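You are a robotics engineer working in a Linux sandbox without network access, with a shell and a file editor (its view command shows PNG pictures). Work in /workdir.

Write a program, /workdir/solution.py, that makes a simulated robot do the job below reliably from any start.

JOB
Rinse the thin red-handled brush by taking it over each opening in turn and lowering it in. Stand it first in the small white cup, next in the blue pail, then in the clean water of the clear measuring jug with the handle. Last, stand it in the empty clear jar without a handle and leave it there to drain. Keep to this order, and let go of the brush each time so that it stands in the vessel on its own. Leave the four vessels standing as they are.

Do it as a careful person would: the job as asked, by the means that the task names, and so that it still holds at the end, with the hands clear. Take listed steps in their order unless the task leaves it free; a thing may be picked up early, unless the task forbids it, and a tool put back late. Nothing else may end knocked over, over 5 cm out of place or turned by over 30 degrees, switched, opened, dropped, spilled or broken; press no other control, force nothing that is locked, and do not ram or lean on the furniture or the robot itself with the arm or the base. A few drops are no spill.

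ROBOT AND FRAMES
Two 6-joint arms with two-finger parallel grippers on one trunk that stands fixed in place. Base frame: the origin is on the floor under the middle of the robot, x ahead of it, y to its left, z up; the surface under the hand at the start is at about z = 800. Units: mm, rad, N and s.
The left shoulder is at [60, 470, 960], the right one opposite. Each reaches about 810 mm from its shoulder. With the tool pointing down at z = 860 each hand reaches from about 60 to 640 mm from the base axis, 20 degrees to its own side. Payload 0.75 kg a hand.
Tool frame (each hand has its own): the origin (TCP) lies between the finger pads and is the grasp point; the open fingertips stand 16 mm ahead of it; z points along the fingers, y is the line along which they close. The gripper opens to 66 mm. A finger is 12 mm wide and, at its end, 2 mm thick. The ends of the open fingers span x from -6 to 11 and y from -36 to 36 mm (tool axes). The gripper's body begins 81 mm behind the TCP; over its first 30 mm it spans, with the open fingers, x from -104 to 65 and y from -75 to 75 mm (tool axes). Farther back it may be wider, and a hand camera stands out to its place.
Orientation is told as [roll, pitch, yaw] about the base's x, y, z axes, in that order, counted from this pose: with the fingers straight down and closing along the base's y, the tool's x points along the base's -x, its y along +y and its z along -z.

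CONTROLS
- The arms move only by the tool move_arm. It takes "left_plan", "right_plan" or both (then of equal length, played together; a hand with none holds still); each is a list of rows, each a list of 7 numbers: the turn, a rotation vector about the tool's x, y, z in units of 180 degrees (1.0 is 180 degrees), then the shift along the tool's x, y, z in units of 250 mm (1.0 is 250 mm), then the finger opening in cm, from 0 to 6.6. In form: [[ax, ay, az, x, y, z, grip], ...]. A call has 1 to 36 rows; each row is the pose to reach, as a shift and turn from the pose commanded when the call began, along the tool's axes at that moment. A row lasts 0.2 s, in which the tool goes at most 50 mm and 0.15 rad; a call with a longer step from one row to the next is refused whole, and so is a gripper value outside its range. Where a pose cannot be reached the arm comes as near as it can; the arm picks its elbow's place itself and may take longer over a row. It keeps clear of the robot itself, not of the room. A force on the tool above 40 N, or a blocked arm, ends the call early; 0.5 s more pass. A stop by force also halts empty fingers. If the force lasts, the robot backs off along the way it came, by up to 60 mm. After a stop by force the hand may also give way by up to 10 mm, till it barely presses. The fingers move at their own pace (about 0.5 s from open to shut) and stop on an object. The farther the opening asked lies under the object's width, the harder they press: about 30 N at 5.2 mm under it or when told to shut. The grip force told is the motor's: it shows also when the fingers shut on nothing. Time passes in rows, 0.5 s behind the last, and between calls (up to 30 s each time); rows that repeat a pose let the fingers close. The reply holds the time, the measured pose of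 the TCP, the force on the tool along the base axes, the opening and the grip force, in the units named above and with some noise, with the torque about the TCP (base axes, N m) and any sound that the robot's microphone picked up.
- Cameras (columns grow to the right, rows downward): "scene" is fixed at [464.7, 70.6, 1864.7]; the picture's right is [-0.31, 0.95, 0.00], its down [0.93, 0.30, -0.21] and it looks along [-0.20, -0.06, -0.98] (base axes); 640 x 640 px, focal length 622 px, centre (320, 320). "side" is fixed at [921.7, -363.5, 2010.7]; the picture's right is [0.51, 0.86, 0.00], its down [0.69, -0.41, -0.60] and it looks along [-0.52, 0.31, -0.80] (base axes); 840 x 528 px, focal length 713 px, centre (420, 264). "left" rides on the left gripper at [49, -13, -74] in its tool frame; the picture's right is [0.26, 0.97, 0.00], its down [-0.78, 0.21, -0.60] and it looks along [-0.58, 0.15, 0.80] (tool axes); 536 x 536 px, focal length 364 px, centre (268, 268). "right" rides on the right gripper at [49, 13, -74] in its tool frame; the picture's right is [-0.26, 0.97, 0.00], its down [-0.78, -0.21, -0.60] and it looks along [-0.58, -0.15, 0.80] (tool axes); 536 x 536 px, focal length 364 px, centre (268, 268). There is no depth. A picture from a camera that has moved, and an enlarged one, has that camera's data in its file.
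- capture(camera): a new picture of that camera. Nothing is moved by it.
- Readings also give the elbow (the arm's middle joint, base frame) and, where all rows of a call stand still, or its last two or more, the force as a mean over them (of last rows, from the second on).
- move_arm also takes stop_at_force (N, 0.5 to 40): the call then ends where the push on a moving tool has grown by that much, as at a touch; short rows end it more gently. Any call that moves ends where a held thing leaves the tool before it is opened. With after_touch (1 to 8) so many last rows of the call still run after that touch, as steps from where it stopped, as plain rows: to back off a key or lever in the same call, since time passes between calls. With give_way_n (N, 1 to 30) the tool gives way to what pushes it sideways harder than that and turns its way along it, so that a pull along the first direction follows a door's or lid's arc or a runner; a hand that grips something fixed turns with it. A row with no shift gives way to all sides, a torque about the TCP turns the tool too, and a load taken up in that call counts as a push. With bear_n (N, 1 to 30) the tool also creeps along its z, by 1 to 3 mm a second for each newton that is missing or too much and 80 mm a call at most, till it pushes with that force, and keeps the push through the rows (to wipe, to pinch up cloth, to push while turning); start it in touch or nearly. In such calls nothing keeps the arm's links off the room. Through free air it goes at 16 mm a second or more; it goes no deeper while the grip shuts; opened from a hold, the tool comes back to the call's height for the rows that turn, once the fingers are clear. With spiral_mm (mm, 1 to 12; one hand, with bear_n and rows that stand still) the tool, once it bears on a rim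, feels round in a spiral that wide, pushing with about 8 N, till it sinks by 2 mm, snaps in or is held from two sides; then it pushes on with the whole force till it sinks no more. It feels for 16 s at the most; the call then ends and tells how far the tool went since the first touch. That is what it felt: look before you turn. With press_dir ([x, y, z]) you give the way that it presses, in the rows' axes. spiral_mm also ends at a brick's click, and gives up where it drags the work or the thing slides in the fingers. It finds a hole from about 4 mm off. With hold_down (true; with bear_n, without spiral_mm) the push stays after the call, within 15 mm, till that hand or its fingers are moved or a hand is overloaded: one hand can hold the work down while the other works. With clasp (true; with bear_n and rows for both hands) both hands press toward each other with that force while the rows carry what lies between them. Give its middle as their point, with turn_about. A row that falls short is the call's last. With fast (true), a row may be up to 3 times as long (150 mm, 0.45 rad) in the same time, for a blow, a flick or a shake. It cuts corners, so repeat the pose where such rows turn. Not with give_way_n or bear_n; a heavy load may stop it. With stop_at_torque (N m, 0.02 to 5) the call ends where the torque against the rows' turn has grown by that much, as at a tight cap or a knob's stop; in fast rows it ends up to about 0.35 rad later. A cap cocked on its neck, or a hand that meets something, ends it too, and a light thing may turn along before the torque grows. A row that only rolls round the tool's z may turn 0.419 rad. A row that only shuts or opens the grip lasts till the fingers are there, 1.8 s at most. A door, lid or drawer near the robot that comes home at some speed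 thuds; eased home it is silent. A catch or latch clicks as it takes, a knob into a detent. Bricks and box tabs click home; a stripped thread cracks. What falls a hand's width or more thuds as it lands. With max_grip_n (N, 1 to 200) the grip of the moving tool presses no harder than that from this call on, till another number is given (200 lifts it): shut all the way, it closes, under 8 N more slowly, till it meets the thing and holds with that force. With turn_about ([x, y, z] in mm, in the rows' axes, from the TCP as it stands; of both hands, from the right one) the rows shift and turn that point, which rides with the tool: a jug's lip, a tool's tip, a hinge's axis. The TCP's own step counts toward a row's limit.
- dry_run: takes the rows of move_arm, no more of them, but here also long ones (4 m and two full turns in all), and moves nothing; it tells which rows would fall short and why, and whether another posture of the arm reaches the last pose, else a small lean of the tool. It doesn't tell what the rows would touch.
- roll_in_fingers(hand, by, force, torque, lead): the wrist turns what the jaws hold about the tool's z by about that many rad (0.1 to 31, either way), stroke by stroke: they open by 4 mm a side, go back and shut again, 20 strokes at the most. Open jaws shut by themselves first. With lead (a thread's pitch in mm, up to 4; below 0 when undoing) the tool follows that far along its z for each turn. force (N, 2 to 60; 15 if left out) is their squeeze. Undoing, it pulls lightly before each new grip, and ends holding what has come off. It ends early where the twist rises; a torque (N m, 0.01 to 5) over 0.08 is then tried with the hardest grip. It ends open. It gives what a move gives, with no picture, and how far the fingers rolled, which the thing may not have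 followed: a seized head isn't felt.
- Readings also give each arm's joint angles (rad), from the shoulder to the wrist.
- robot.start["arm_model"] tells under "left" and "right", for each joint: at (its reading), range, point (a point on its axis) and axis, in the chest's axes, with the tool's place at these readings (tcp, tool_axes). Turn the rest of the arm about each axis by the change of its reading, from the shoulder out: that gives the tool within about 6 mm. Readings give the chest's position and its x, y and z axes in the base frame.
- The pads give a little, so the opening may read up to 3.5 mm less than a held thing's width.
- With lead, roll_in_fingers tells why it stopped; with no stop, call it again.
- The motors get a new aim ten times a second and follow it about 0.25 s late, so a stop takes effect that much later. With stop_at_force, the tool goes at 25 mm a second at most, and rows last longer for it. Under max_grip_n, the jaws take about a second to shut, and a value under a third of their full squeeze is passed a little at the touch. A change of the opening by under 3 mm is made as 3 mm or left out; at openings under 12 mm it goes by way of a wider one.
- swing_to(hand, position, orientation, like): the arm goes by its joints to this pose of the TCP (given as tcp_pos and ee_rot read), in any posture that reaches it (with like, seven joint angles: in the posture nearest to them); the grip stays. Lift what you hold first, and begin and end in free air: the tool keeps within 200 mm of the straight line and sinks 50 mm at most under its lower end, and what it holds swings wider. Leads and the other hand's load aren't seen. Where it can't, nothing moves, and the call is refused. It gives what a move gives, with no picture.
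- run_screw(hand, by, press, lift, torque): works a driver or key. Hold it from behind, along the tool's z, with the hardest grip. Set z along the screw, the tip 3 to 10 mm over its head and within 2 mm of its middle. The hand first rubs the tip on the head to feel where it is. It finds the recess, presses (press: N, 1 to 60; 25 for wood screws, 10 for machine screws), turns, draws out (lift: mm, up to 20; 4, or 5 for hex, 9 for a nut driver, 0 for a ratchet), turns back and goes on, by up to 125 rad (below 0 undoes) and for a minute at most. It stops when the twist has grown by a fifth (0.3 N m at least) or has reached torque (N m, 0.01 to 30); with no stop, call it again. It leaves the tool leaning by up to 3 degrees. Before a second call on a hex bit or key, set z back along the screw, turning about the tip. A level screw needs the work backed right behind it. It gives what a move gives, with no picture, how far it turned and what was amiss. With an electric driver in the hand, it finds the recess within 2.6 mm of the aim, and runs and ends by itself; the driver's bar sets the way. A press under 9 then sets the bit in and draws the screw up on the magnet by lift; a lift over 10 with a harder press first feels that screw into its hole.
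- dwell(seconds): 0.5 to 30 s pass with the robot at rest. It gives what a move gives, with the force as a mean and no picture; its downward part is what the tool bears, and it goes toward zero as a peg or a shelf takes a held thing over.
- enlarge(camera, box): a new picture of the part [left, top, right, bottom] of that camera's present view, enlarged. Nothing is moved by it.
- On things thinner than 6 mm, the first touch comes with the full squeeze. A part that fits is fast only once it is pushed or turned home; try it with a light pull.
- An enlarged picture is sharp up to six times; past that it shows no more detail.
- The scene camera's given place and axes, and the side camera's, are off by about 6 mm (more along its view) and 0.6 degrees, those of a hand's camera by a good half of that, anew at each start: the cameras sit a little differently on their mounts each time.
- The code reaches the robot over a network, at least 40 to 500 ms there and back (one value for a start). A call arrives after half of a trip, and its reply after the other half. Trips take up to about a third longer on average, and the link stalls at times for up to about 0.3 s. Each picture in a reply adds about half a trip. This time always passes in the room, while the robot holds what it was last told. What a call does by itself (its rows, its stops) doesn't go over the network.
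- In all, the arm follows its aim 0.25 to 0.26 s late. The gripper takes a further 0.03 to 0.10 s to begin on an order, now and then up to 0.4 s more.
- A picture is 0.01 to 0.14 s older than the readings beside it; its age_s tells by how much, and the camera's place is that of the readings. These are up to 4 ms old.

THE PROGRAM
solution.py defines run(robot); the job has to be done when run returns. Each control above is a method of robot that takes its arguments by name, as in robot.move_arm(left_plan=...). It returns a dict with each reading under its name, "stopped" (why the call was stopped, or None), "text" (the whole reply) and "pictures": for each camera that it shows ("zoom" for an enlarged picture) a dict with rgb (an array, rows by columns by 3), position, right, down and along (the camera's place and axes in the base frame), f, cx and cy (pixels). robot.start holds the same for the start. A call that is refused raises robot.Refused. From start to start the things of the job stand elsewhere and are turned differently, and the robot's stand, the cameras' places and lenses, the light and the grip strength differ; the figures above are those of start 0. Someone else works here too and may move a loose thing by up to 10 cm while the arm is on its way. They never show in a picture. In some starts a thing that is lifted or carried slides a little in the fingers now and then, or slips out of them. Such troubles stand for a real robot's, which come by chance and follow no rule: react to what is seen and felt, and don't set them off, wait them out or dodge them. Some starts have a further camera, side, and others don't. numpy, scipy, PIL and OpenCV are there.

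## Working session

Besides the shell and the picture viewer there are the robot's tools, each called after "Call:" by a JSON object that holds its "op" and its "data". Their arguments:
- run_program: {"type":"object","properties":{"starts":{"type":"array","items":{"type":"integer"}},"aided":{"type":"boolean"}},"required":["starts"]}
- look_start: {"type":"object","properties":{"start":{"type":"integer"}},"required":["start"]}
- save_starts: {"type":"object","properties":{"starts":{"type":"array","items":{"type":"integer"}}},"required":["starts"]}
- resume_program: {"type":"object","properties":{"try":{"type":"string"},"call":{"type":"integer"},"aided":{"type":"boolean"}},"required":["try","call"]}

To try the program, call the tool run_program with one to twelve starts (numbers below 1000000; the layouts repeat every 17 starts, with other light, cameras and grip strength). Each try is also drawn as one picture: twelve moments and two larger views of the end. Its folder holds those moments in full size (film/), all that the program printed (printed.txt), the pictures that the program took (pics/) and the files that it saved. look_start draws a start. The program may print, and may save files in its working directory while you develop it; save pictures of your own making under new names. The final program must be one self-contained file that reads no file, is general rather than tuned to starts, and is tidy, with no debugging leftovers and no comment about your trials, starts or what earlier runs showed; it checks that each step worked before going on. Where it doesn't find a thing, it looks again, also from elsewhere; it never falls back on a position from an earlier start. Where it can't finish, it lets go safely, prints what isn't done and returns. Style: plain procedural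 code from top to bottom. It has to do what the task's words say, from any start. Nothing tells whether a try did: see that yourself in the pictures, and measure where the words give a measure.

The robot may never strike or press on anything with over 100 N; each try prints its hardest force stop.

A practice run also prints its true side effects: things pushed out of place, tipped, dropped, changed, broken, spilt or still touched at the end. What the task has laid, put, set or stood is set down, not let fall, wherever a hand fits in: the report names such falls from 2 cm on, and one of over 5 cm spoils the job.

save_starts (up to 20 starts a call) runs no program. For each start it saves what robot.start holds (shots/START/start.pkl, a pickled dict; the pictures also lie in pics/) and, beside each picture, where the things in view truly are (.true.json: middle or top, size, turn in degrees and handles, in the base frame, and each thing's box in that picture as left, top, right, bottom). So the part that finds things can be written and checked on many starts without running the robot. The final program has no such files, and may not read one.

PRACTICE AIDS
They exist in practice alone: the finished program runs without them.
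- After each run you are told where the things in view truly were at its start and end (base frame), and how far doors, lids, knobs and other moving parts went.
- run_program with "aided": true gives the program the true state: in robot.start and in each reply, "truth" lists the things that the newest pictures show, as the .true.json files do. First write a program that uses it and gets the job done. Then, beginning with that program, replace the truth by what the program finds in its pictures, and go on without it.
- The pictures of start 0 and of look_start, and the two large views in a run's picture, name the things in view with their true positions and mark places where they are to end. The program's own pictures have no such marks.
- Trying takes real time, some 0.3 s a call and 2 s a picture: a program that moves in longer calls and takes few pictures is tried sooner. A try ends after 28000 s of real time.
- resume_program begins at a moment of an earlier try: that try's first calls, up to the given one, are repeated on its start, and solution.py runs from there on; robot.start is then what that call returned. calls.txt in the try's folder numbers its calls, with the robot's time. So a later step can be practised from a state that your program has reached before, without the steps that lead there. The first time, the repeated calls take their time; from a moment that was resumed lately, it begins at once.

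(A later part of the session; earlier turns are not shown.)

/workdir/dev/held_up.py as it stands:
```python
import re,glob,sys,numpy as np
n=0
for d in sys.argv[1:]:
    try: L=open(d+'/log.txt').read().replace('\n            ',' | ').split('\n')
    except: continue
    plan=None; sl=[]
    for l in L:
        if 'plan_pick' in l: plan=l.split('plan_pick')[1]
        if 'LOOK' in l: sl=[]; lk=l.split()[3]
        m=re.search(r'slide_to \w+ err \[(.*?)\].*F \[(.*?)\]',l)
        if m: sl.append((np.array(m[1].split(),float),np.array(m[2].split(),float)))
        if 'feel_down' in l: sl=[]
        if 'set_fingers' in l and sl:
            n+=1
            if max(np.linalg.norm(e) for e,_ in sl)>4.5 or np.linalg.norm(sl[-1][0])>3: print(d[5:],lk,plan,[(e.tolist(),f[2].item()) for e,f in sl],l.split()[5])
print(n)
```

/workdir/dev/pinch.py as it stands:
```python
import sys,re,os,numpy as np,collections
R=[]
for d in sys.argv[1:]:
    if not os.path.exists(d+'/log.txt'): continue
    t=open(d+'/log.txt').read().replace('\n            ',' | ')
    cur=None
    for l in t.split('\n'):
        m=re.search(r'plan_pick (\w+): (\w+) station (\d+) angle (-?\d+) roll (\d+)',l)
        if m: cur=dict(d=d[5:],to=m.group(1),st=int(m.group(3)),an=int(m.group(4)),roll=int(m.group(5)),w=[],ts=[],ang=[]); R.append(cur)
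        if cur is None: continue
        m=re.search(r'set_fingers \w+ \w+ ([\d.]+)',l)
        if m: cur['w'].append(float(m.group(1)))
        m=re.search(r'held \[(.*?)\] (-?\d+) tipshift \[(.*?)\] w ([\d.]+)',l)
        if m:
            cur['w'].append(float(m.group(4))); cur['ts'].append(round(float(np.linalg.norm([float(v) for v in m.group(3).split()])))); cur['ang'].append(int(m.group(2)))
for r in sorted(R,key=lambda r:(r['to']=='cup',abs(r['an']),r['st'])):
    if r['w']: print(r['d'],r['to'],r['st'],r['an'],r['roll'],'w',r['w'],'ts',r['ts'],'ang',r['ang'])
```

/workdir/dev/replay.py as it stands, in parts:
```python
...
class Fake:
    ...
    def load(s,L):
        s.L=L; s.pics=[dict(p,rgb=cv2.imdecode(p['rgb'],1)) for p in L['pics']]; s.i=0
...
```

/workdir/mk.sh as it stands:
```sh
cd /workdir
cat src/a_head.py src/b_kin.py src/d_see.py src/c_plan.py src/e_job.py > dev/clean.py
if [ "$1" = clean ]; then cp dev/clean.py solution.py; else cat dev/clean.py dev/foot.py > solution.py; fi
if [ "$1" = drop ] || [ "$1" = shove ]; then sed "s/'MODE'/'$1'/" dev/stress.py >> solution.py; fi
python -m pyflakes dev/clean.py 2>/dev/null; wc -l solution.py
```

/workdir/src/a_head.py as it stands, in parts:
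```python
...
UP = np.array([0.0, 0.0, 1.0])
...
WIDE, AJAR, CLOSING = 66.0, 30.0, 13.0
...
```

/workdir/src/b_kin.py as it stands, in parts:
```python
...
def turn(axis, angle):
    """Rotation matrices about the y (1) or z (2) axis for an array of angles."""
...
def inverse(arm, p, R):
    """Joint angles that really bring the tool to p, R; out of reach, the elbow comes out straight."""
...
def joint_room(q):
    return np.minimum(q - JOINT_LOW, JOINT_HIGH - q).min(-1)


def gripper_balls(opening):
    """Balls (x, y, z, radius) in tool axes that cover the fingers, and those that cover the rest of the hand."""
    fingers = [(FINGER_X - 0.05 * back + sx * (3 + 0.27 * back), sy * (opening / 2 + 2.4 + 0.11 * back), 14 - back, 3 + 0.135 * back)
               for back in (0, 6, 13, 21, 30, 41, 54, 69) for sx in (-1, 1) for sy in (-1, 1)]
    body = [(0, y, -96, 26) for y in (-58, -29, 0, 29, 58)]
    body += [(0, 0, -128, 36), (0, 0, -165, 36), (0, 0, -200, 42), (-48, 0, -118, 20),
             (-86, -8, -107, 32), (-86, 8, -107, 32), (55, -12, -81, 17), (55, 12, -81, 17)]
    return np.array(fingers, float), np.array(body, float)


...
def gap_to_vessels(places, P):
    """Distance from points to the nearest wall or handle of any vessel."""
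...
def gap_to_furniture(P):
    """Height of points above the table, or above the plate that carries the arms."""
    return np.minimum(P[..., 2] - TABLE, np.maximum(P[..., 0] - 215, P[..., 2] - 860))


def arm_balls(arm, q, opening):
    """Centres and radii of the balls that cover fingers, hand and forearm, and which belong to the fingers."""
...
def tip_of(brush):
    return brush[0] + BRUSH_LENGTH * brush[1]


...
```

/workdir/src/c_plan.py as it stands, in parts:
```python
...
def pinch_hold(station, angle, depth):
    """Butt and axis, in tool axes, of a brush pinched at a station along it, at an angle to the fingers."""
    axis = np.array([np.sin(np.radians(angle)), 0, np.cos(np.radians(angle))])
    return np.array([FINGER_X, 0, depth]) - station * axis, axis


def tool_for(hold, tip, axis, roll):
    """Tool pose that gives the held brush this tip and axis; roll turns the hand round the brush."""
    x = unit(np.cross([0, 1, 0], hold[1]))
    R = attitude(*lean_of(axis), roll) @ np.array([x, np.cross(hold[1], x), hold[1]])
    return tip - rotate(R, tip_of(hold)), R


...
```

View /workdir/dev/a.png

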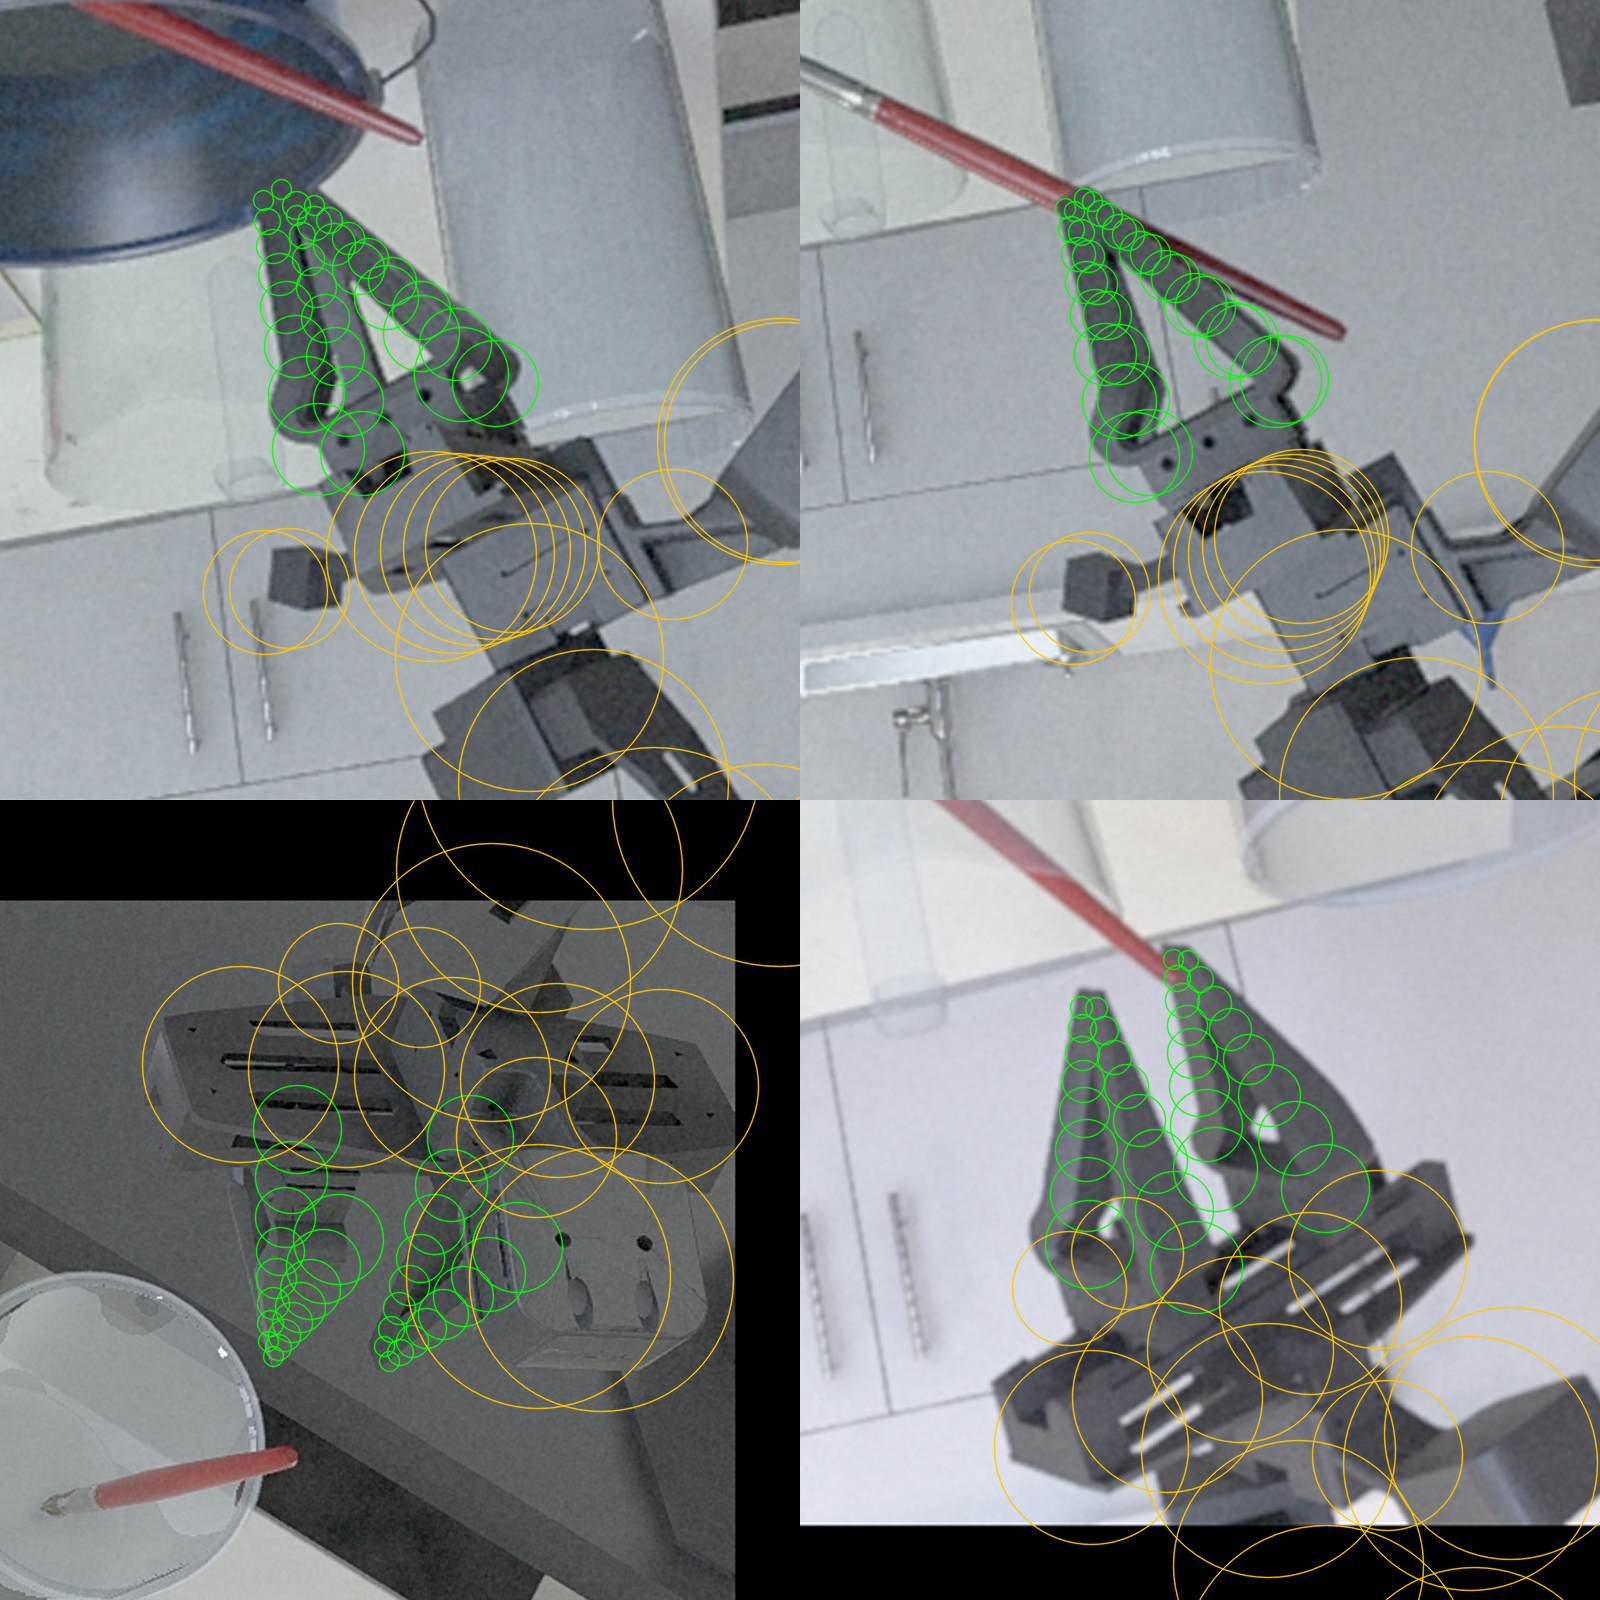

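```bash
cd /workdir; sed -i 's/2.4 + 0.11 \* back/2.4 + 0.24 * back/' src/b_kin.py; cat > dev/t6.py <<'E'
exec(open('/workdir/dev/lib.py').read())
w=pickle.load(open('runs/014_start4022/look41.pkl','rb'))['world']; b=w['brush']; print(w['places'],b[0],tip_of(b))
res=[]
for h,arm in w['arms'].items():
  for yaw in (0,-15,15,-30,30):
    for st in range(10,190,10):
      for ang in list(range(-135,-44,10))+list(range(45,136,10)):
        for roll in (0,180,-10,10,170,190):
            hold=pinch_hold(st,ang,15); c=b[0]+st*b[1]; ax=turn(2,np.radians(yaw))@b[1]; tip=c+(210-st)*ax
            p,R=tool_for(hold,tip,ax,np.radians(roll))
            if R[2,2]>-.3: continue
            q=inverse(arm,np.stack([p,p-65*R[:,2],p+110*UP]),R)
            if joint_room(q).min()<.04: continue
            P,r,f=arm_balls(arm,q,AJAR); g=gap_to_vessels(w['places'],P)-r
            res.append((round(np.where(f,3*g,np.minimum(g,gap_to_furniture(P)-r)).min(),1),h,yaw,st,ang,roll))
for sel in (lambda r:r[2]==0 and r[5]%180==0, lambda r:r[2]==0, lambda r:abs(r[2])==15 and r[5]%180==0,lambda r:r[5]%180==0):
    print([(float(r[0]),)+r[1:] for r in sorted(filter(sel,res))[::-1][:4]])
E
timeout 500 python dev/t6.py; python dev/pinch.py runs/01[0-4]* | awk '$3==10' | cut -c1-170
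```

```text
{'jug': array([479.03, 196.83]), 'pail': array([ 471.57, -101.82]), 'jar': array([334.69, 126.58]), 'cup': array([ 440.76, -340.44])} [460.39 -20.85 804.68] [405.39 181.82 804.72]
[(-3.2, 'left', 0, 40, 105, 180), (-8.4, 'left', 0, 10, 125, 180), (-9.5, 'left', 0, 40, -105, 0), (-13.6, 'left', 0, 20, 125, 180)]
[(-3.1, 'left', 0, 40, 105, 190), (-3.2, 'left', 0, 40, 105, 180), (-3.3, 'left', 0, 30, 105, 190), (-6.8, 'left', 0, 60, 95, 190)]
[(0.5, 'left', 15, 40, 105, 180), (-3.2, 'left', -15, 50, 105, 180), (-3.8, 'left', 15, 20, 115, 180), (-10.0, 'left', -15, 80, 95, 180)]
[(0.5, 'left', 15, 40, 105, 180), (-3.2, 'left', 0, 40, 105, 180), (-3.2, 'left', -15, 50, 105, 180), (-3.8, 'left', 15, 20, 115, 180)]
010_start1013 jar 10 15 180 w [5.9, 5.9, 5.9, 5.9, 5.9] ts [5, 1, 1, 2] ang [15, 15, 15, 15]
010_start1020 jar 10 15 180 w [5.5, 5.5, 5.5, 5.5, 5.5] ts [1, 0, 1, 0] ang [15, 15, 15, 15]
010_start1026 jar 10 15 180 w [5.6, 5.6, 5.6, 5.6, 5.6] ts [7, 2, 1, 1] ang [15, 14, 14, 14]
011_start2004 jar 10 -15 0 w [5.5, 5.5, 5.5, 5.5, 5.5] ts [3, 3, 1, 1] ang [-16, -17, -16, -16]
011_start2006 jar 10 15 180 w [5.9, 5.9, 5.9, 5.9, 5.7] ts [1, 0, 1, 1] ang [15, 15, 15, 16]
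012_start4002 jar 10 15 180 w [5.7, 5.7, 5.7] ts [1, 1] ang [14, 15]
012_start4005 jug 10 -15 0 w [5.6, 5.8, 5.8, 5.6, 5.8] ts [4, 2, 1, 1] ang [-16, -16, -16, -15]
013_start4008 jar 10 15 180 w [5.4, 5.4, 5.4, 5.4, 5.4] ts [1, 1, 2, 1] ang [15, 15, 16, 16]
013_start4012 jar 10 15 180 w [5.8, 5.8, 5.8, 5.5, 5.5] ts [2, 1, 2, 2] ang [15, 15, 15, 15]
014_start4018 jar 10 15 180 w [5.5, 5.5, 5.5, 5.5, 5.5] ts [2, 2, 3, 1] ang [15, 14, 15, 15]
014_start4019 jar 10 15 180 w [5.1, 5.1, 5.4, 5.4, 5.4] ts [4, 3, 1, 1] ang [15, 15, 15, 15]
014_start4020 jug 10 15 0 w [5.6, 5.6, 5.6, 5.2, 5.2] ts [1, 2, 2, 1] ang [15, 16, 15, 15]
010_start1012 jar 10 35 195 w [5.8, 5.4, 5.4, 5.4, 5.4] ts [2, 1, 2, 0] ang [35, 35, 35, 35]
010_start1018 jug 10 35 0 w [2.3, 2.3, 2.3, 2.3, 2.3, 2.3] ts [2, 24, 3, 2, 1] ang [35, 41, 40, 40, 40]
010_start1021 jar 10 35 195 w [5.6, 5.6, 5.6, 5.6, 5.6] ts [0, 0, 2, 1] ang [34, 34, 34, 34]
010_start1022 jug 10 -35 0 w [5.4, 5.3, 5.3, 5.3, 5.3] ts [6, 4, 2, 1] ang [-34, -34, -34, -34]
011_start2004 jug 10 35 0 w [5.5, 5.5, 5.5, 5.5, 5.5] ts [2, 5, 1, 1] ang [35, 36, 35, 35]
011_start2007 jar 10 35 195 w [5.5, 5.5, 5.5, 5.5, 5.5] ts [2, 1, 2, 1] ang [34, 34, 34, 34]
011_start2011 jar 10 -35 15 w [5.6, 5.6, 5.6, 5.6, 5.6] ts [2, 3, 1, 5] ang [-35, -35, -35, -37]
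012_start4004 jar 10 35 195 w [5.7, 5.9, 5.9, 5.9, 5.9] ts [2, 1, 1, 1] ang [36, 36, 36, 35]
012_start4007 pail 10 -35 0 w [5.5, 5.3, 5.3, 5.3, 5.5] ts [2, 1, 4, 3] ang [-35, -36, -35, -36]
013_start4009 jar 10 35 195 w [5.8, 5.8, 5.8, 5.8, 5.8] ts [1, 2, 1, 2] ang [36, 36, 36, 36]
013_start4010 jug 10 -35 0 w [5.9, 5.9, 5.9, 5.9, 5.9, 5.6] ts [12, 4, 2, 2, 1] ang [-38, -37, -37, -36, -37]
013_start4013 jar 10 35 195 w [5.8, 5.8, 5.8, 5.8, 5.8] ts [1, 2, 2, 1] ang [35, 35, 35, 34]
014_start4017 pail 10 -35 15 w [5.9, 5.9, 5.6, 5.6, 5.6] ts [5, 2, 1, 4] ang [-36, -36, -36, -38]
014_start4017 jar 10 -35 345 w [5.6, 5.6, 5.6, 5.6, 5.6] ts [2, 1, 1, 1] ang [-35, -35, -35, -35]
010_start1013 jug 10 55 225 w [5.5, 5.5, 5.5, 5.5, 5.5] ts [2, 2, 3, 1] ang [55, 56, 56, 56]
011_start2000 jar 10 55 195 w [5.6, 5.6, 5.6, 5.6, 5.2, 5.2, 5.2] ts [2, 0, 2, 4, 1, 1] ang [55, 55, 54, 53, 53, 53]
011_start2002 jar 10 55 210 w [5.5, 5.5, 5.5, 5.5, 5.5] ts [5, 2, 1, 1] ang [56, 56, 56, 56]
012_start4006 jar 10 55 195 w [5.5, 5.5, 5.5, 5.5, 5.5] ts [2, 0, 1, 0] ang [55, 55, 55, 55]
012_start4007 jar 10 55 195 w [5.5, 5.5, 5.5, 5.5, 5.5] ts [4, 1, 1, 1] ang [54, 54, 54, 54]
014_start4003 jar 10 55 195 w [5.6, 5.6, 5.6, 5.2, 5.2] ts [2, 2, 4, 1] ang [55, 55, 55, 55]
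014_start4022 jug 10 55 225 w [5.5, 5.5, 5.5, 5.5, 5.5] ts [4, 2, 3, 1] ang [56, 57, 56, 56]
014_start4023 jar 10 55 195 w [5.5, 5.5] ts [2] ang [55]
014_start4024 pail 10 75 135 w [5.1, 5.1, 5.1, 5.1, 5.1] ts [2, 2, 3, 1] ang [75, 75, 74, 74]
014_start4024 jug 10 75 135 w [5.3, 5.3, 5.1, 5.1, 5.1] ts [1, 2, 0, 1] ang [75, 75, 74, 74]
```

```bash
cd /workdir; sh mk.sh; awk 'length>130{print FILENAME": "FNR": "length}' src/*.py; timeout 300 python dev/t3.py 0 6 | cut -c1-330
```

```text
1217 solution.py
src/b_kin.py: 53: 154
src/b_kin.py: 100: 136
src/b_kin.py: 124: 133
0 r s65 a-55 r0 c0.4[18 33] > az315 g6 r30 c0.8[53 99] | r s75 a-55 r0 c0.1[40 63] > az270 g6 r15 c0.3[10 40] | r s10 a35 r180 c2.5[6 92] > az240 g6 r315 c1.3[17 41] | l s10 a55 r225 c0.4[17 34] > az300 g18 r180 c0.4[14 48] 37s
6 r s92 a-68 r0 c0.1[74 51] > az285 g6 r30 c1.1[28 69] | r s55 a-55 r15 c0.1[60 99] > az165 g32 r315 c2.8[10 37] | l s10 a-15 r0 c2.5[6 39] > az150 g6 r15 c0.2[18 59] | l s10 a-15 r0 c0.0[14 49] > az165 g18 r45 c0.9[8 92] 29s
```

Call:
{"op": "run_program", "data": {"starts": [3000,3001,3002,3003,3004,3005,3006,3007,3008,3009,3010,3011]}}

```text
start 3000: the program ran to its end; ended at 399 s after 218 calls; force stops 0; side effects: none; picture: runs/015_start3000/film.png
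truly, at the start (base frame, mm): red round brush middle [350.0, -170.0, 805.0], turned 90.0 degrees; mixing cup middle [442.0, -247.0, 836.0], turned -141.0 degrees; water pail middle [468.0, 0.0, 856.0], turned 90.0 degrees; measuring jug middle [430.0, 281.0, 872.0], turned 170.0 degrees; clear water jar middle [330.0, 120.0, 885.0], turned 90.0 degrees; pail's wire loop middle [372.0, -5.0, 898.0], turned to -0.0 degrees (shut 0.0, open 85.0)
truly, at the end (base frame, mm): red round brush middle [330.0, 130.0, 900.0], turned -90.0 degrees; mixing cup middle [442.0, -247.0, 836.0], turned -141.0 degrees; water pail middle [468.0, 0.0, 856.0], turned 90.0 degrees; measuring jug middle [430.0, 281.0, 872.0], turned 170.0 degrees; clear water jar middle [330.0, 120.0, 885.0], turned 90.0 degrees; dryer switch middle [603.0, -679.0, 855.0], slid to 0.0 (shut 0.0, open 13.0); hair dryer middle [641.0, -670.0, 835.0], turned 0.0 degrees; hair dryer cord middle [434.0, -725.0, 807.0]
truly, parts that move: pail's wire loop turns from 0 (shut) to 85 (open) degrees: -0 at the start, -0 to -0 on the way, -0 at the end; dryer switch slides from 0 (shut) to 13 (open) mm: 0 at the start, 0 to 0 on the way, 0 at the end
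Done: the brush has stood in the cup, the pail and the jug, and is left in the jar.

start 3001: the program ran to its end; ended at 403 s after 222 calls; force stops 0; side effects: none; picture: runs/015_start3001/film.png
truly, at the start (base frame, mm): red round brush middle [350.0, -120.0, 805.0], turned 90.0 degrees; mixing cup middle [425.0, -185.0, 836.0], turned -128.0 degrees; water pail middle [468.0, 50.0, 856.0], turned 90.0 degrees; measuring jug middle [410.0, 337.0, 872.0], turned 146.0 degrees; clear water jar middle [314.0, 171.0, 885.0], turned 173.0 degrees; pail's wire loop middle [372.0, 45.0, 898.0], turned to -0.0 degrees (shut 0.0, open 85.0)
truly, at the end (base frame, mm): red round brush middle [307.0, 174.0, 899.0], turned -30.0 degrees; mixing cup middle [425.0, -185.0, 836.0], turned -128.0 degrees; water pail middle [468.0, 50.0, 856.0], turned 90.0 degrees; measuring jug middle [410.0, 337.0, 872.0], turned 146.0 degrees; clear water jar middle [314.0, 171.0, 885.0], turned 173.0 degrees; hair dryer cord middle [434.0, -675.0, 807.0]; hair dryer middle [641.0, -620.0, 835.0], turned 0.0 degrees; hair dryer plug middle [320.0, -848.0, 930.0], turned 180.0 degrees
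truly, parts that move: pail's wire loop turns from 0 (shut) to 85 (open) degrees: -0 at the start, -0 to -0 on the way, -0 at the end; dryer switch slides from 0 (shut) to 13 (open) mm: 0 at the start, 0 to 0 on the way, 0 at the end
Done: the brush has stood in the cup, the pail and the jug, and is left in the jar.

start 3002: the program ran to its end; ended at 493 s after 221 calls; force stops 0; side effects: none; picture: runs/015_start3002/film.png
truly, at the start (base frame, mm): red round brush middle [350.0, -270.0, 805.0], turned 90.0 degrees; mixing cup middle [438.0, -338.0, 836.0], turned -173.0 degrees; water pail middle [468.0, -100.0, 856.0], turned 90.0 degrees; measuring jug middle [483.0, 213.0, 872.0], turned 78.0 degrees; clear water jar middle [336.0, 130.0, 885.0], turned -3.0 degrees; pail's wire loop middle [372.0, -105.0, 898.0], turned to -0.0 degrees (shut 0.0, open 85.0)
truly, at the end (base frame, mm): red round brush middle [334.0, 137.0, 899.0], turned -88.0 degrees; mixing cup middle [436.0, -339.0, 836.0], turned -171.0 degrees; water pail middle [468.0, -100.0, 856.0], turned 90.0 degrees; measuring jug middle [483.0, 213.0, 872.0], turned 78.0 degrees; clear water jar middle [336.0, 129.0, 885.0], turned -3.0 degrees; hair dryer middle [641.0, -770.0, 835.0], turned 0.0 degrees
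truly, parts that move: pail's wire loop turns from 0 (shut) to 85 (open) degrees: -0 at the start, -0 to -0 on the way, -0 at the end; dryer switch slides from 0 (shut) to 13 (open) mm: 0 at the start, 0 to 0 on the way, 0 at the end
Done: the brush has stood in the cup, the pail and the jug, and is left in the jar.

start 3003: the program ran to its end; ended at 469 s after 222 calls; force stops 0; side effects: none; picture: runs/015_start3003/film.png
truly, at the start (base frame, mm): red round brush middle [300.0, -120.0, 805.0], turned 90.0 degrees; mixing cup middle [478.0, -215.0, 836.0], turned 33.0 degrees; water pail middle [418.0, 50.0, 856.0], turned 90.0 degrees; measuring jug middle [430.0, 265.0, 872.0], turned 90.0 degrees; clear water jar middle [270.0, 232.0, 885.0], turned -148.0 degrees; pail's wire loop middle [322.0, 45.0, 898.0], turned to -0.0 degrees (shut 0.0, open 85.0); hair dryer cord middle [384.0, -675.0, 807.0]; dryer switch middle [553.0, -629.0, 855.0], slid to 0.0 (shut 0.0, open 13.0); hair dryer middle [591.0, -620.0, 835.0], turned 0.0 degrees
truly, at the end (base frame, mm): red round brush middle [264.0, 224.0, 900.0], turned 47.0 degrees; mixing cup middle [477.0, -215.0, 836.0], turned 34.0 degrees; water pail middle [418.0, 50.0, 856.0], turned 90.0 degrees; measuring jug middle [430.0, 265.0, 872.0], turned 90.0 degrees; clear water jar middle [270.0, 232.0, 885.0], turned -148.0 degrees; hair dryer middle [591.0, -620.0, 835.0], turned 0.0 degrees; hair dryer cord middle [384.0, -675.0, 807.0]; hair dryer plug middle [270.0, -848.0, 930.0], turned 180.0 degrees
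truly, parts that move: pail's wire loop turns from 0 (shut) to 85 (open) degrees: -0 at the start, -0 to -0 on the way, -0 at the end; dryer switch slides from 0 (shut) to 13 (open) mm: 0 at the start, 0 to 0 on the way, 0 at the end
Done: the brush has stood in the cup, the pail and the jug, and is left in the jar.

start 3004: the program ran to its end; ended at 470 s after 222 calls; force stops 0; side effects: none; picture: runs/015_start3004/film.png
truly, at the start (base frame, mm): red round brush middle [400.0, -170.0, 805.0], turned 90.0 degrees; mixing cup middle [485.0, -244.0, 836.0], turned 127.0 degrees; water pail middle [518.0, 0.0, 856.0], turned 90.0 degrees; measuring jug middle [518.0, 254.0, 872.0], turned -175.0 degrees; clear water jar middle [380.0, 120.0, 885.0], turned 90.0 degrees; pail's wire loop middle [422.0, -5.0, 898.0], turned to -0.0 degrees (shut 0.0, open 85.0)
truly, at the end (base frame, mm): red round brush middle [371.0, 122.0, 900.0], turned -31.0 degrees; mixing cup middle [484.0, -244.0, 836.0], turned 127.0 degrees; water pail middle [518.0, 0.0, 856.0], turned 90.0 degrees; measuring jug middle [518.0, 254.0, 872.0], turned -175.0 degrees; clear water jar middle [380.0, 120.0, 885.0], turned 90.0 degrees; hair dryer cord middle [485.0, -725.0, 807.0]; hair dryer middle [691.0, -670.0, 835.0], turned 0.0 degrees
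truly, parts that move: pail's wire loop turns from 0 (shut) to 85 (open) degrees: -0 at the start, -0 to -0 on the way, -0 at the end; dryer switch slides from 0 (shut) to 13 (open) mm: 0 at the start, 0 to 0 on the way, 0 at the end
Done: the brush has stood in the cup, the pail and the jug, and is left in the jar.

start 3005: the program ran to its end; ended at 477 s after 219 calls; force stops 0; side effects: none; picture: runs/015_start3005/film.png
truly, at the start (base frame, mm): red round brush middle [350.0, -120.0, 805.0], turned 90.0 degrees; mixing cup middle [434.0, -88.0, 836.0], turned 9.0 degrees; water pail middle [468.0, 50.0, 856.0], turned 90.0 degrees; measuring jug middle [491.0, 343.0, 872.0], turned 97.0 degrees; clear water jar middle [321.0, 233.0, 885.0], turned -3.0 degrees; pail's wire loop middle [372.0, 45.0, 898.0], turned to -0.0 degrees (shut 0.0, open 85.0); hair dryer cord middle [434.0, -675.0, 807.0]; hair dryer plug middle [320.0, -848.0, 930.0], turned 180.0 degrees
truly, at the end (base frame, mm): red round brush middle [321.0, 227.0, 899.0], turned 84.0 degrees; mixing cup middle [433.0, -86.0, 836.0], turned 7.0 degrees; water pail middle [468.0, 50.0, 856.0], turned 90.0 degrees; measuring jug middle [491.0, 343.0, 872.0], turned 97.0 degrees; clear water jar middle [321.0, 233.0, 885.0], turned -3.0 degrees; dryer switch middle [603.0, -629.0, 855.0], slid to 0.0 (shut 0.0, open 13.0); hair dryer cord middle [434.0, -675.0, 807.0]; hair dryer middle [641.0, -620.0, 835.0], turned 0.0 degrees; hair dryer plug middle [320.0, -848.0, 930.0], turned 180.0 degrees
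truly, parts that move: pail's wire loop turns from 0 (shut) to 85 (open) degrees: -0 at the start, -0 to -0 on the way, -0 at the end; dryer switch slides from 0 (shut) to 13 (open) mm: 0 at the start, 0 to 0 on the way, 0 at the end
Done: the brush has stood in the cup, the pail and the jug, and is left in the jar.

start 3006: the program ran to its end; ended at 390 s after 223 calls; force stops 0; side effects: none; picture: runs/015_start3006/film.png
truly, at the start (base frame, mm): red round brush middle [300.0, -170.0, 805.0], turned 90.0 degrees; mixing cup middle [456.0, -189.0, 836.0], turned 99.0 degrees; water pail middle [418.0, 0.0, 856.0], turned 90.0 degrees; measuring jug middle [392.0, 311.0, 872.0], turned 158.0 degrees; clear water jar middle [280.0, 120.0, 885.0], turned 90.0 degrees; pail's wire loop middle [322.0, -5.0, 898.0], turned to -0.0 degrees (shut 0.0, open 85.0)
truly, at the end (base frame, mm): red round brush middle [272.0, 119.0, 899.0], turned 0.0 degrees; mixing cup middle [455.0, -189.0, 836.0], turned 100.0 degrees; water pail middle [418.0, 0.0, 856.0], turned 90.0 degrees; measuring jug middle [392.0, 311.0, 872.0], turned 158.0 degrees; clear water jar middle [280.0, 120.0, 885.0], turned 90.0 degrees; hair dryer middle [591.0, -670.0, 835.0], turned 0.0 degrees; hair dryer cord middle [384.0, -725.0, 807.0]
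truly, parts that move: pail's wire loop turns from 0 (shut) to 85 (open) degrees: -0 at the start, -0 to -0 on the way, -0 at the end
Done: the brush has stood in the cup, the pail and the jug, and is left in the jar.

start 3007: the program ran to its end; ended at 445 s after 218 calls; force stops 0; side effects: none; picture: runs/015_start3007/film.png
truly, at the start (base frame, mm): red round brush middle [400.0, -170.0, 805.0], turned 90.0 degrees; mixing cup middle [511.0, -238.0, 836.0], turned 36.0 degrees; water pail middle [521.0, -34.0, 856.0], turned -94.0 degrees; measuring jug middle [558.0, 192.0, 872.0], turned 92.0 degrees; clear water jar middle [368.0, 164.0, 885.0], turned -104.0 degrees; pail's wire loop middle [617.0, -36.0, 898.0], turned to -0.0 degrees (shut 0.0, open 85.0)
truly, at the end (base frame, mm): red round brush middle [370.0, 171.0, 899.0], turned -104.0 degrees; mixing cup middle [510.0, -237.0, 836.0], turned 36.0 degrees; water pail middle [520.0, -33.0, 856.0], turned -94.0 degrees; measuring jug middle [558.0, 192.0, 872.0], turned 92.0 degrees; clear water jar middle [368.0, 164.0, 885.0], turned -104.0 degrees; hair dryer cord middle [484.0, -725.0, 807.0]; hair dryer middle [691.0, -670.0, 835.0], turned 0.0 degrees; hair dryer plug middle [370.0, -898.0, 930.0], turned 180.0 degrees
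truly, parts that move: pail's wire loop turns from 0 (shut) to 85 (open) degrees: -0 at the start, -0 to -0 on the way, -0 at the end; dryer switch slides from 0 (shut) to 13 (open) mm: 0 at the start, 0 to 0 on the way, 0 at the end
Done: the brush has stood in the cup, the pail and the jug, and is left in the jar.

start 3008: the program ran to its end; ended at 412 s after 224 calls; force stops 0; side effects: none; picture: runs/015_start3008/film.png
truly, at the start (base frame, mm): red round brush middle [400.0, -120.0, 805.0], turned 90.0 degrees; mixing cup middle [500.0, -95.0, 836.0], turned -70.0 degrees; water pail middle [518.0, 50.0, 856.0], turned 90.0 degrees; measuring jug middle [460.0, 369.0, 872.0], turned 124.0 degrees; clear water jar middle [360.0, 78.0, 885.0], turned -9.0 degrees; pail's wire loop middle [422.0, 45.0, 898.0], turned to -0.0 degrees (shut 0.0, open 85.0)
truly, at the end (base frame, mm): red round brush middle [359.0, 86.0, 899.0], turned -77.0 degrees; mixing cup middle [501.0, -94.0, 836.0], turned -70.0 degrees; water pail middle [515.0, 52.0, 856.0], turned 92.0 degrees; measuring jug middle [460.0, 369.0, 872.0], turned 124.0 degrees; clear water jar middle [360.0, 78.0, 885.0], turned -9.0 degrees; hair dryer cord middle [484.0, -675.0, 807.0]; hair dryer plug middle [370.0, -848.0, 930.0], turned 180.0 degrees; hair dryer middle [691.0, -620.0, 835.0], turned 0.0 degrees
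truly, parts that move: pail's wire loop turns from 0 (shut) to 85 (open) degrees: -0 at the start, -0 to -0 on the way, -0 at the end; dryer switch slides from 0 (shut) to 13 (open) mm: 0 at the start, 0 to 0 on the way, 0 at the end
Done: the brush has stood in the cup, the pail and the jug, and is left in the jar.

start 3009: the program ran to its end; ended at 444 s after 227 calls; force stops 0; side effects: none; picture: runs/015_start3009/film.png
truly, at the start (base frame, mm): red round brush middle [350.0, -220.0, 805.0], turned 90.0 degrees; mixing cup middle [434.0, -233.0, 836.0], turned 59.0 degrees; water pail middle [468.0, -50.0, 856.0], turned 90.0 degrees; measuring jug middle [480.0, 165.0, 872.0], turned 90.0 degrees; clear water jar middle [310.0, 169.0, 885.0], turned 101.0 degrees; pail's wire loop middle [372.0, -55.0, 898.0], turned to -0.0 degrees (shut 0.0, open 85.0)
truly, at the end (base frame, mm): red round brush middle [303.0, 171.0, 899.0], turned -30.0 degrees; mixing cup middle [433.0, -233.0, 836.0], turned 59.0 degrees; water pail middle [468.0, -50.0, 856.0], turned 90.0 degrees; measuring jug middle [480.0, 165.0, 872.0], turned 90.0 degrees; clear water jar middle [310.0, 169.0, 885.0], turned 101.0 degrees; hair dryer middle [641.0, -720.0, 835.0], turned 0.0 degrees; hair dryer cord middle [434.0, -775.0, 807.0]
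truly, parts that move: pail's wire loop turns from 0 (shut) to 85 (open) degrees: -0 at the start, -0 to -0 on the way, -0 at the end
Done: the brush has stood in the cup, the pail and the jug, and is left in the jar.

start 3010: the program ran to its end; ended at 435 s after 216 calls; force stops 0; side effects: none; picture: runs/015_start3010/film.png
truly, at the start (base frame, mm): red round brush middle [300.0, -120.0, 805.0], turned 90.0 degrees; mixing cup middle [434.0, -262.0, 836.0], turned 173.0 degrees; water pail middle [418.0, 50.0, 856.0], turned 90.0 degrees; measuring jug middle [419.0, 304.0, 872.0], turned 111.0 degrees; clear water jar middle [259.0, 243.0, 885.0], turned -5.0 degrees; pail's wire loop middle [322.0, 45.0, 898.0], turned to -0.0 degrees (shut 0.0, open 85.0); hair dryer cord middle [384.0, -675.0, 807.0]; dryer switch middle [553.0, -629.0, 855.0], slid to 0.0 (shut 0.0, open 13.0); hair dryer middle [591.0, -620.0, 835.0], turned 0.0 degrees
truly, at the end (base frame, mm): red round brush middle [256.0, 235.0, 899.0], turned 73.0 degrees; mixing cup middle [433.0, -261.0, 836.0], turned 173.0 degrees; water pail middle [418.0, 50.0, 856.0], turned 90.0 degrees; measuring jug middle [419.0, 304.0, 872.0], turned 111.0 degrees; clear water jar middle [259.0, 243.0, 885.0], turned -5.0 degrees; hair dryer middle [591.0, -620.0, 835.0], turned 0.0 degrees; hair dryer cord middle [384.0, -675.0, 807.0]; hair dryer plug middle [270.0, -848.0, 930.0], turned 180.0 degrees
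truly, parts that move: pail's wire loop turns from 0 (shut) to 85 (open) degrees: -0 at the start, -0 to -0 on the way, -0 at the end; dryer switch slides from 0 (shut) to 13 (open) mm: 0 at the start, 0 to 0 on the way, 0 at the end
Done: the brush has stood in the cup, the pail and the jug, and is left in the jar.

start 3011: the program ran to its end; ended at 431 s after 225 calls; force stops 0; side effects: none; picture: runs/015_start3011/film.png
truly, at the start (base frame, mm): red round brush middle [300.0, -220.0, 805.0], turned 90.0 degrees; mixing cup middle [396.0, -194.0, 836.0], turned 15.0 degrees; water pail middle [409.0, -36.0, 856.0], turned -179.0 degrees; measuring jug middle [430.0, 165.0, 872.0], turned 90.0 degrees; clear water jar middle [275.0, 113.0, 885.0], turned -3.0 degrees; pail's wire loop middle [416.0, -132.0, 898.0], turned to -0.0 degrees (shut 0.0, open 85.0)
truly, at the end (base frame, mm): red round brush middle [274.0, 104.0, 900.0], turned 89.0 degrees; mixing cup middle [386.0, -189.0, 836.0], turned 18.0 degrees; water pail middle [409.0, -36.0, 856.0], turned -179.0 degrees; measuring jug middle [430.0, 165.0, 872.0], turned 90.0 degrees; clear water jar middle [275.0, 113.0, 885.0], turned -3.0 degrees; hair dryer middle [591.0, -720.0, 835.0], turned 0.0 degrees; hair dryer cord middle [384.0, -775.0, 807.0]; pail's wire loop middle [416.0, -132.0, 898.0], turned to -0.0 degrees (shut 0.0, open 85.0)
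truly, parts that move: pail's wire loop turns from 0 (shut) to 85 (open) degrees: -0 at the start, -0 to -0 on the way, -0 at the end
Done: the brush has stood in the cup, the pail and the jug, and is left in the jar.
```

```bash
cd /workdir; python dev/held_up.py runs/015*; timeout 200 python dev/brief.py runs/015* | grep -v "plan_stance\|transfer ====.*True\|survey True" | cut -c1-250
```

```text
015_start3004 28  jar: left station 10 angle 15 roll 180 t1.6 [([-0.8, -0.8, 1.4], 5.0), ([0.5, 0.0, -1.6], 0.0), ([0.5, 0.5, 3.3], -3.0)] 5.3
015_start3006 20  jug: left station 75 angle -55 roll 15 t2.2 [([-2.6, 0.6, -4.8], -1.0), ([0.1, 0.9, 1.7], -8.0), ([1.9, -0.4, 2.0], 0.0)] 8.6
015_start3006 28  jar: left station 10 angle -35 roll 15 t2.1 [([0.0, 1.1, -1.1], 8.0), ([-0.7, 0.1, -1.9], -5.0), ([-0.2, -1.3, 3.4], -2.0)] 5.5
36
##### runs/015_start3000
 8 12.9 plan_pick cup: right station 114 angle 80 roll 180 t4.8
 33 81.9 feel_down ends [-0.1 -0.6 1.6] 
 63 127.0 plan_pick pail: right station 75 angle -55 roll 0 t2.9
108 214.0 slide_to True err [1. -1.2 -5.5] 0.5 deg F [-1. -0. -9.] 
113 217.8 plan_pick jug: left station 10 angle 15 roll 180 t1.3
135 262.2 slide_to True err [0.5 0.9 -5.7] 0.6 deg F [-0. 2. -9.] 
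163 304.5 plan_pick jar: left station 10 angle 15 roll 180 t2.0
##### runs/015_start3001
 8 13.2 plan_pick cup: right station 114 angle 80 roll 180 t2.3
 33 82.2 feel_down ends [-0.1 -0.3 -1.3] 
 63 128.0 plan_pick pail: right station 10 angle 55 roll 195 t1.8
113 213.7 plan_pick jug: left station 75 angle -55 roll 15 t2.2
164 303.4 plan_pick jar: left station 20 angle 15 roll 180 t2.1
##### runs/015_start3002
 8 14.8 plan_pick cup: right station 114 angle 80 roll 180 t4.8
 33 93.6 feel_down ends [0.9 0.8 -0.5] 
 63 146.9 plan_pick pail: right station 75 angle -55 roll 0 t2.3
114 262.5 plan_pick jug: left station 10 angle -15 roll 0 
136 314.0 slide_to True err [-0.9 -0.3 -8.8] 0.9 deg F [2. -6. -6.] 
164 368.7 plan_pick jar: left station 10 angle 15 roll 180 t1.2
##### runs/015_start3003
 8 14.4 plan_pick cup: right station 94 angle 80 roll 180 t5.4
 32 90.7 feel_down ends [0.9 0.4 0.6] 
 62 144.4 plan_pick pail: right station 55 angle -55 roll 15 t1.4
114 254.6 plan_pick jug: left station 55 angle -55 roll 0 t2.3
166 358.3 plan_pick jar: left station 10 angle 35 roll 195 t2.1
##### runs/015_start3004
 8 14.4 plan_pick cup: right station 114 angle 80 roll 180 t4.6
 32 89.6 feel_down ends [-0.4 -1.8 2.4] 
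 62 142.3 plan_pick pail: right station 55 angle -55 roll 0 t1.8
111 246.7 plan_pick jug: left station 10 angle -15 roll 0 
163 351.7 plan_pick jar: left station 10 angle 15 roll 180 t1.6
##### runs/015_start3005
 8 14.1 plan_pick cup: right station 92 angle 68 roll 180 t5.0
 34 94.4 feel_down ends [-1. 0.3 2.3] 
 64 149.9 plan_pick pail: right station 55 angle -55 roll 15 t2.5
113 257.0 plan_pick jug: left station 75 angle -55 roll 15 t1.6
135 308.9 slide_to True err [-2. 0.9 -9. ] 1.3 deg F [-1. 2. -9.] 
163 360.8 plan_pick jar: left station 10 angle 55 roll 210 t1.7
##### runs/015_start3006
 8 12.6 plan_pick cup: right station 94 angle 80 roll 180 t5.5
 35 84.3 feel_down ends [1.2 -1.6 -0.5] 
 65 127.5 plan_pick pail: right station 55 angle -55 roll 0 t2.4
114 211.6 plan_pick jug: left station 75 angle -55 roll 15 t2.2
164 297.6 plan_pick jar: left station 10 angle -35 roll 15 t2.1
##### runs/015_start3007
 8 14.4 plan_pick cup: right station 112 angle -68 roll 0 t4.8
 29 78.5 feel_down ends [0.1 -0. 7.7] 
 59 130.0 plan_pick pail: right station 55 angle -55 roll 15 t1.8
108 226.1 plan_pick jug: left station 10 angle 15 roll 0 
131 279.1 set_fingers left True 2.2 F [6. -13. -3.] 
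132 281.2 slide_to True err [-0.7 1.9 -6.6] 1.0 deg F [-2. 0. -9.] 
137 287.4 LOOK 21 True brush [37, 28, 30] others [78] strain 13 vis [783 768 88] seen cup,pail,jug,jar held [4.3 0.8 -5. ] 16 tipshift [8.5 2.8 -3.6] w 1.9 | tip [520.9 -30.2 938.7] lean 50 in None
160 329.6 plan_pick jar: left station 20 angle -15 roll 0 t1.6
##### runs/015_start3008
 8 13.5 plan_pick cup: right station 90 angle -55 roll 0 t4.7
 33 79.7 slide_to True err [-0.1 0.4 5.5] 0.5 deg F [-4. -6. 14.] 
 34 81.4 feel_down ends [-1.1 0.7 -0.4] 
 65 125.7 plan_pick pail: left station 55 angle 35 roll 255 t3.6
 88 178.2 slide_to True err [0.9 -0.2 -7.9] 0.8 deg F [-2. 3. -10.] 
106 212.3 slide_to True err [-3.4 3.3 -6.5] 1.3 deg F [-11. 9. 2.] 
112 220.2 slide_to True err [-2.5 1. -5.9] 0.8 deg F [2. -3. -8.] 
117 224.0 plan_pick jug: left station 75 angle -35 roll 0 
167 311.1 plan_pick jar: left station 10 angle 15 roll 180 t1.7
##### runs/015_start3009
 8 13.7 plan_pick cup: right station 65 angle -55 roll 0 t5.0
 33 86.5 slide_to True err [1.2 0.9 5.3] 0.8 deg F [-1. -3. 17.] 
 34 88.3 feel_down ends [0.3 -0.3 -0.5] 
 64 139.1 plan_pick pail: right station 55 angle 75 roll 180 t1.8
120 247.8 plan_pick jug: left station 10 angle 35 roll 180 t1.3
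142 293.4 slide_to True err [-1.2 -0.2 -5.4] 0.6 deg F [-0. -1. -8.] 
170 338.7 plan_pick jar: left station 10 angle 15 roll 180 t1.8
##### runs/015_start3010
 8 13.7 plan_pick cup: right station 94 angle -80 roll 0 t5.7
 32 83.2 feel_down ends [0.8 0.4 1.9] 
 62 133.4 plan_pick pail: right station 55 angle 35 roll 180 t1.8
111 231.0 plan_pick jug: left station 75 angle -55 roll 15 t2.4
160 327.6 plan_pick jar: left station 10 angle 35 roll 195 t1.9
##### runs/015_start3011
 8 13.5 plan_pick cup: right station 94 angle 80 roll 180 t5.7
 31 84.2 slide_to True err [2. 0.9 5.2] 0.8 deg F [-1. -4. 22.] 
 32 86.1 feel_down ends [3.9 2.9 4.7] 
 55 122.3 LOOK 8 True brush [30, 27, 28] others [66] strain 6 vis [351 47 460] seen cup,pail,jug,jar held [-94.4 1.4 7.5] 86 tipshift [0.7 0.1 -9.2] w 8.7 | tip [377.5 -187. 806.8] lean 33 in cup
 60 129.8 LOOK 9 True brush [28, 26, 32] others [66] strain 3 vis [354 46 445] seen cup,pail,jug,jar held [-94.3 1.6 15.3] 91 tipshift [0.5 0.2 -9.6] w 8.7 | tip [379. -188.2 806.4] lean 32 in cup
 67 141.2 LOOK 10 True brush [42, 35, 36] others [106, 106] strain 5 vis [521 47 487] seen cup,pail,jug,jar MOVED cup [-7.2 4.7] | tip [369.6 -182.3 802.3] lean 36 in cup
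 67 141.2 plan_pick pail: right station 55 angle -55 roll 0 t2.5
117 240.4 plan_pick jug: right station 10 angle -35 roll 0 
165 326.1 plan_pick jar: left station 20 angle 55 roll 210 t1.5
```

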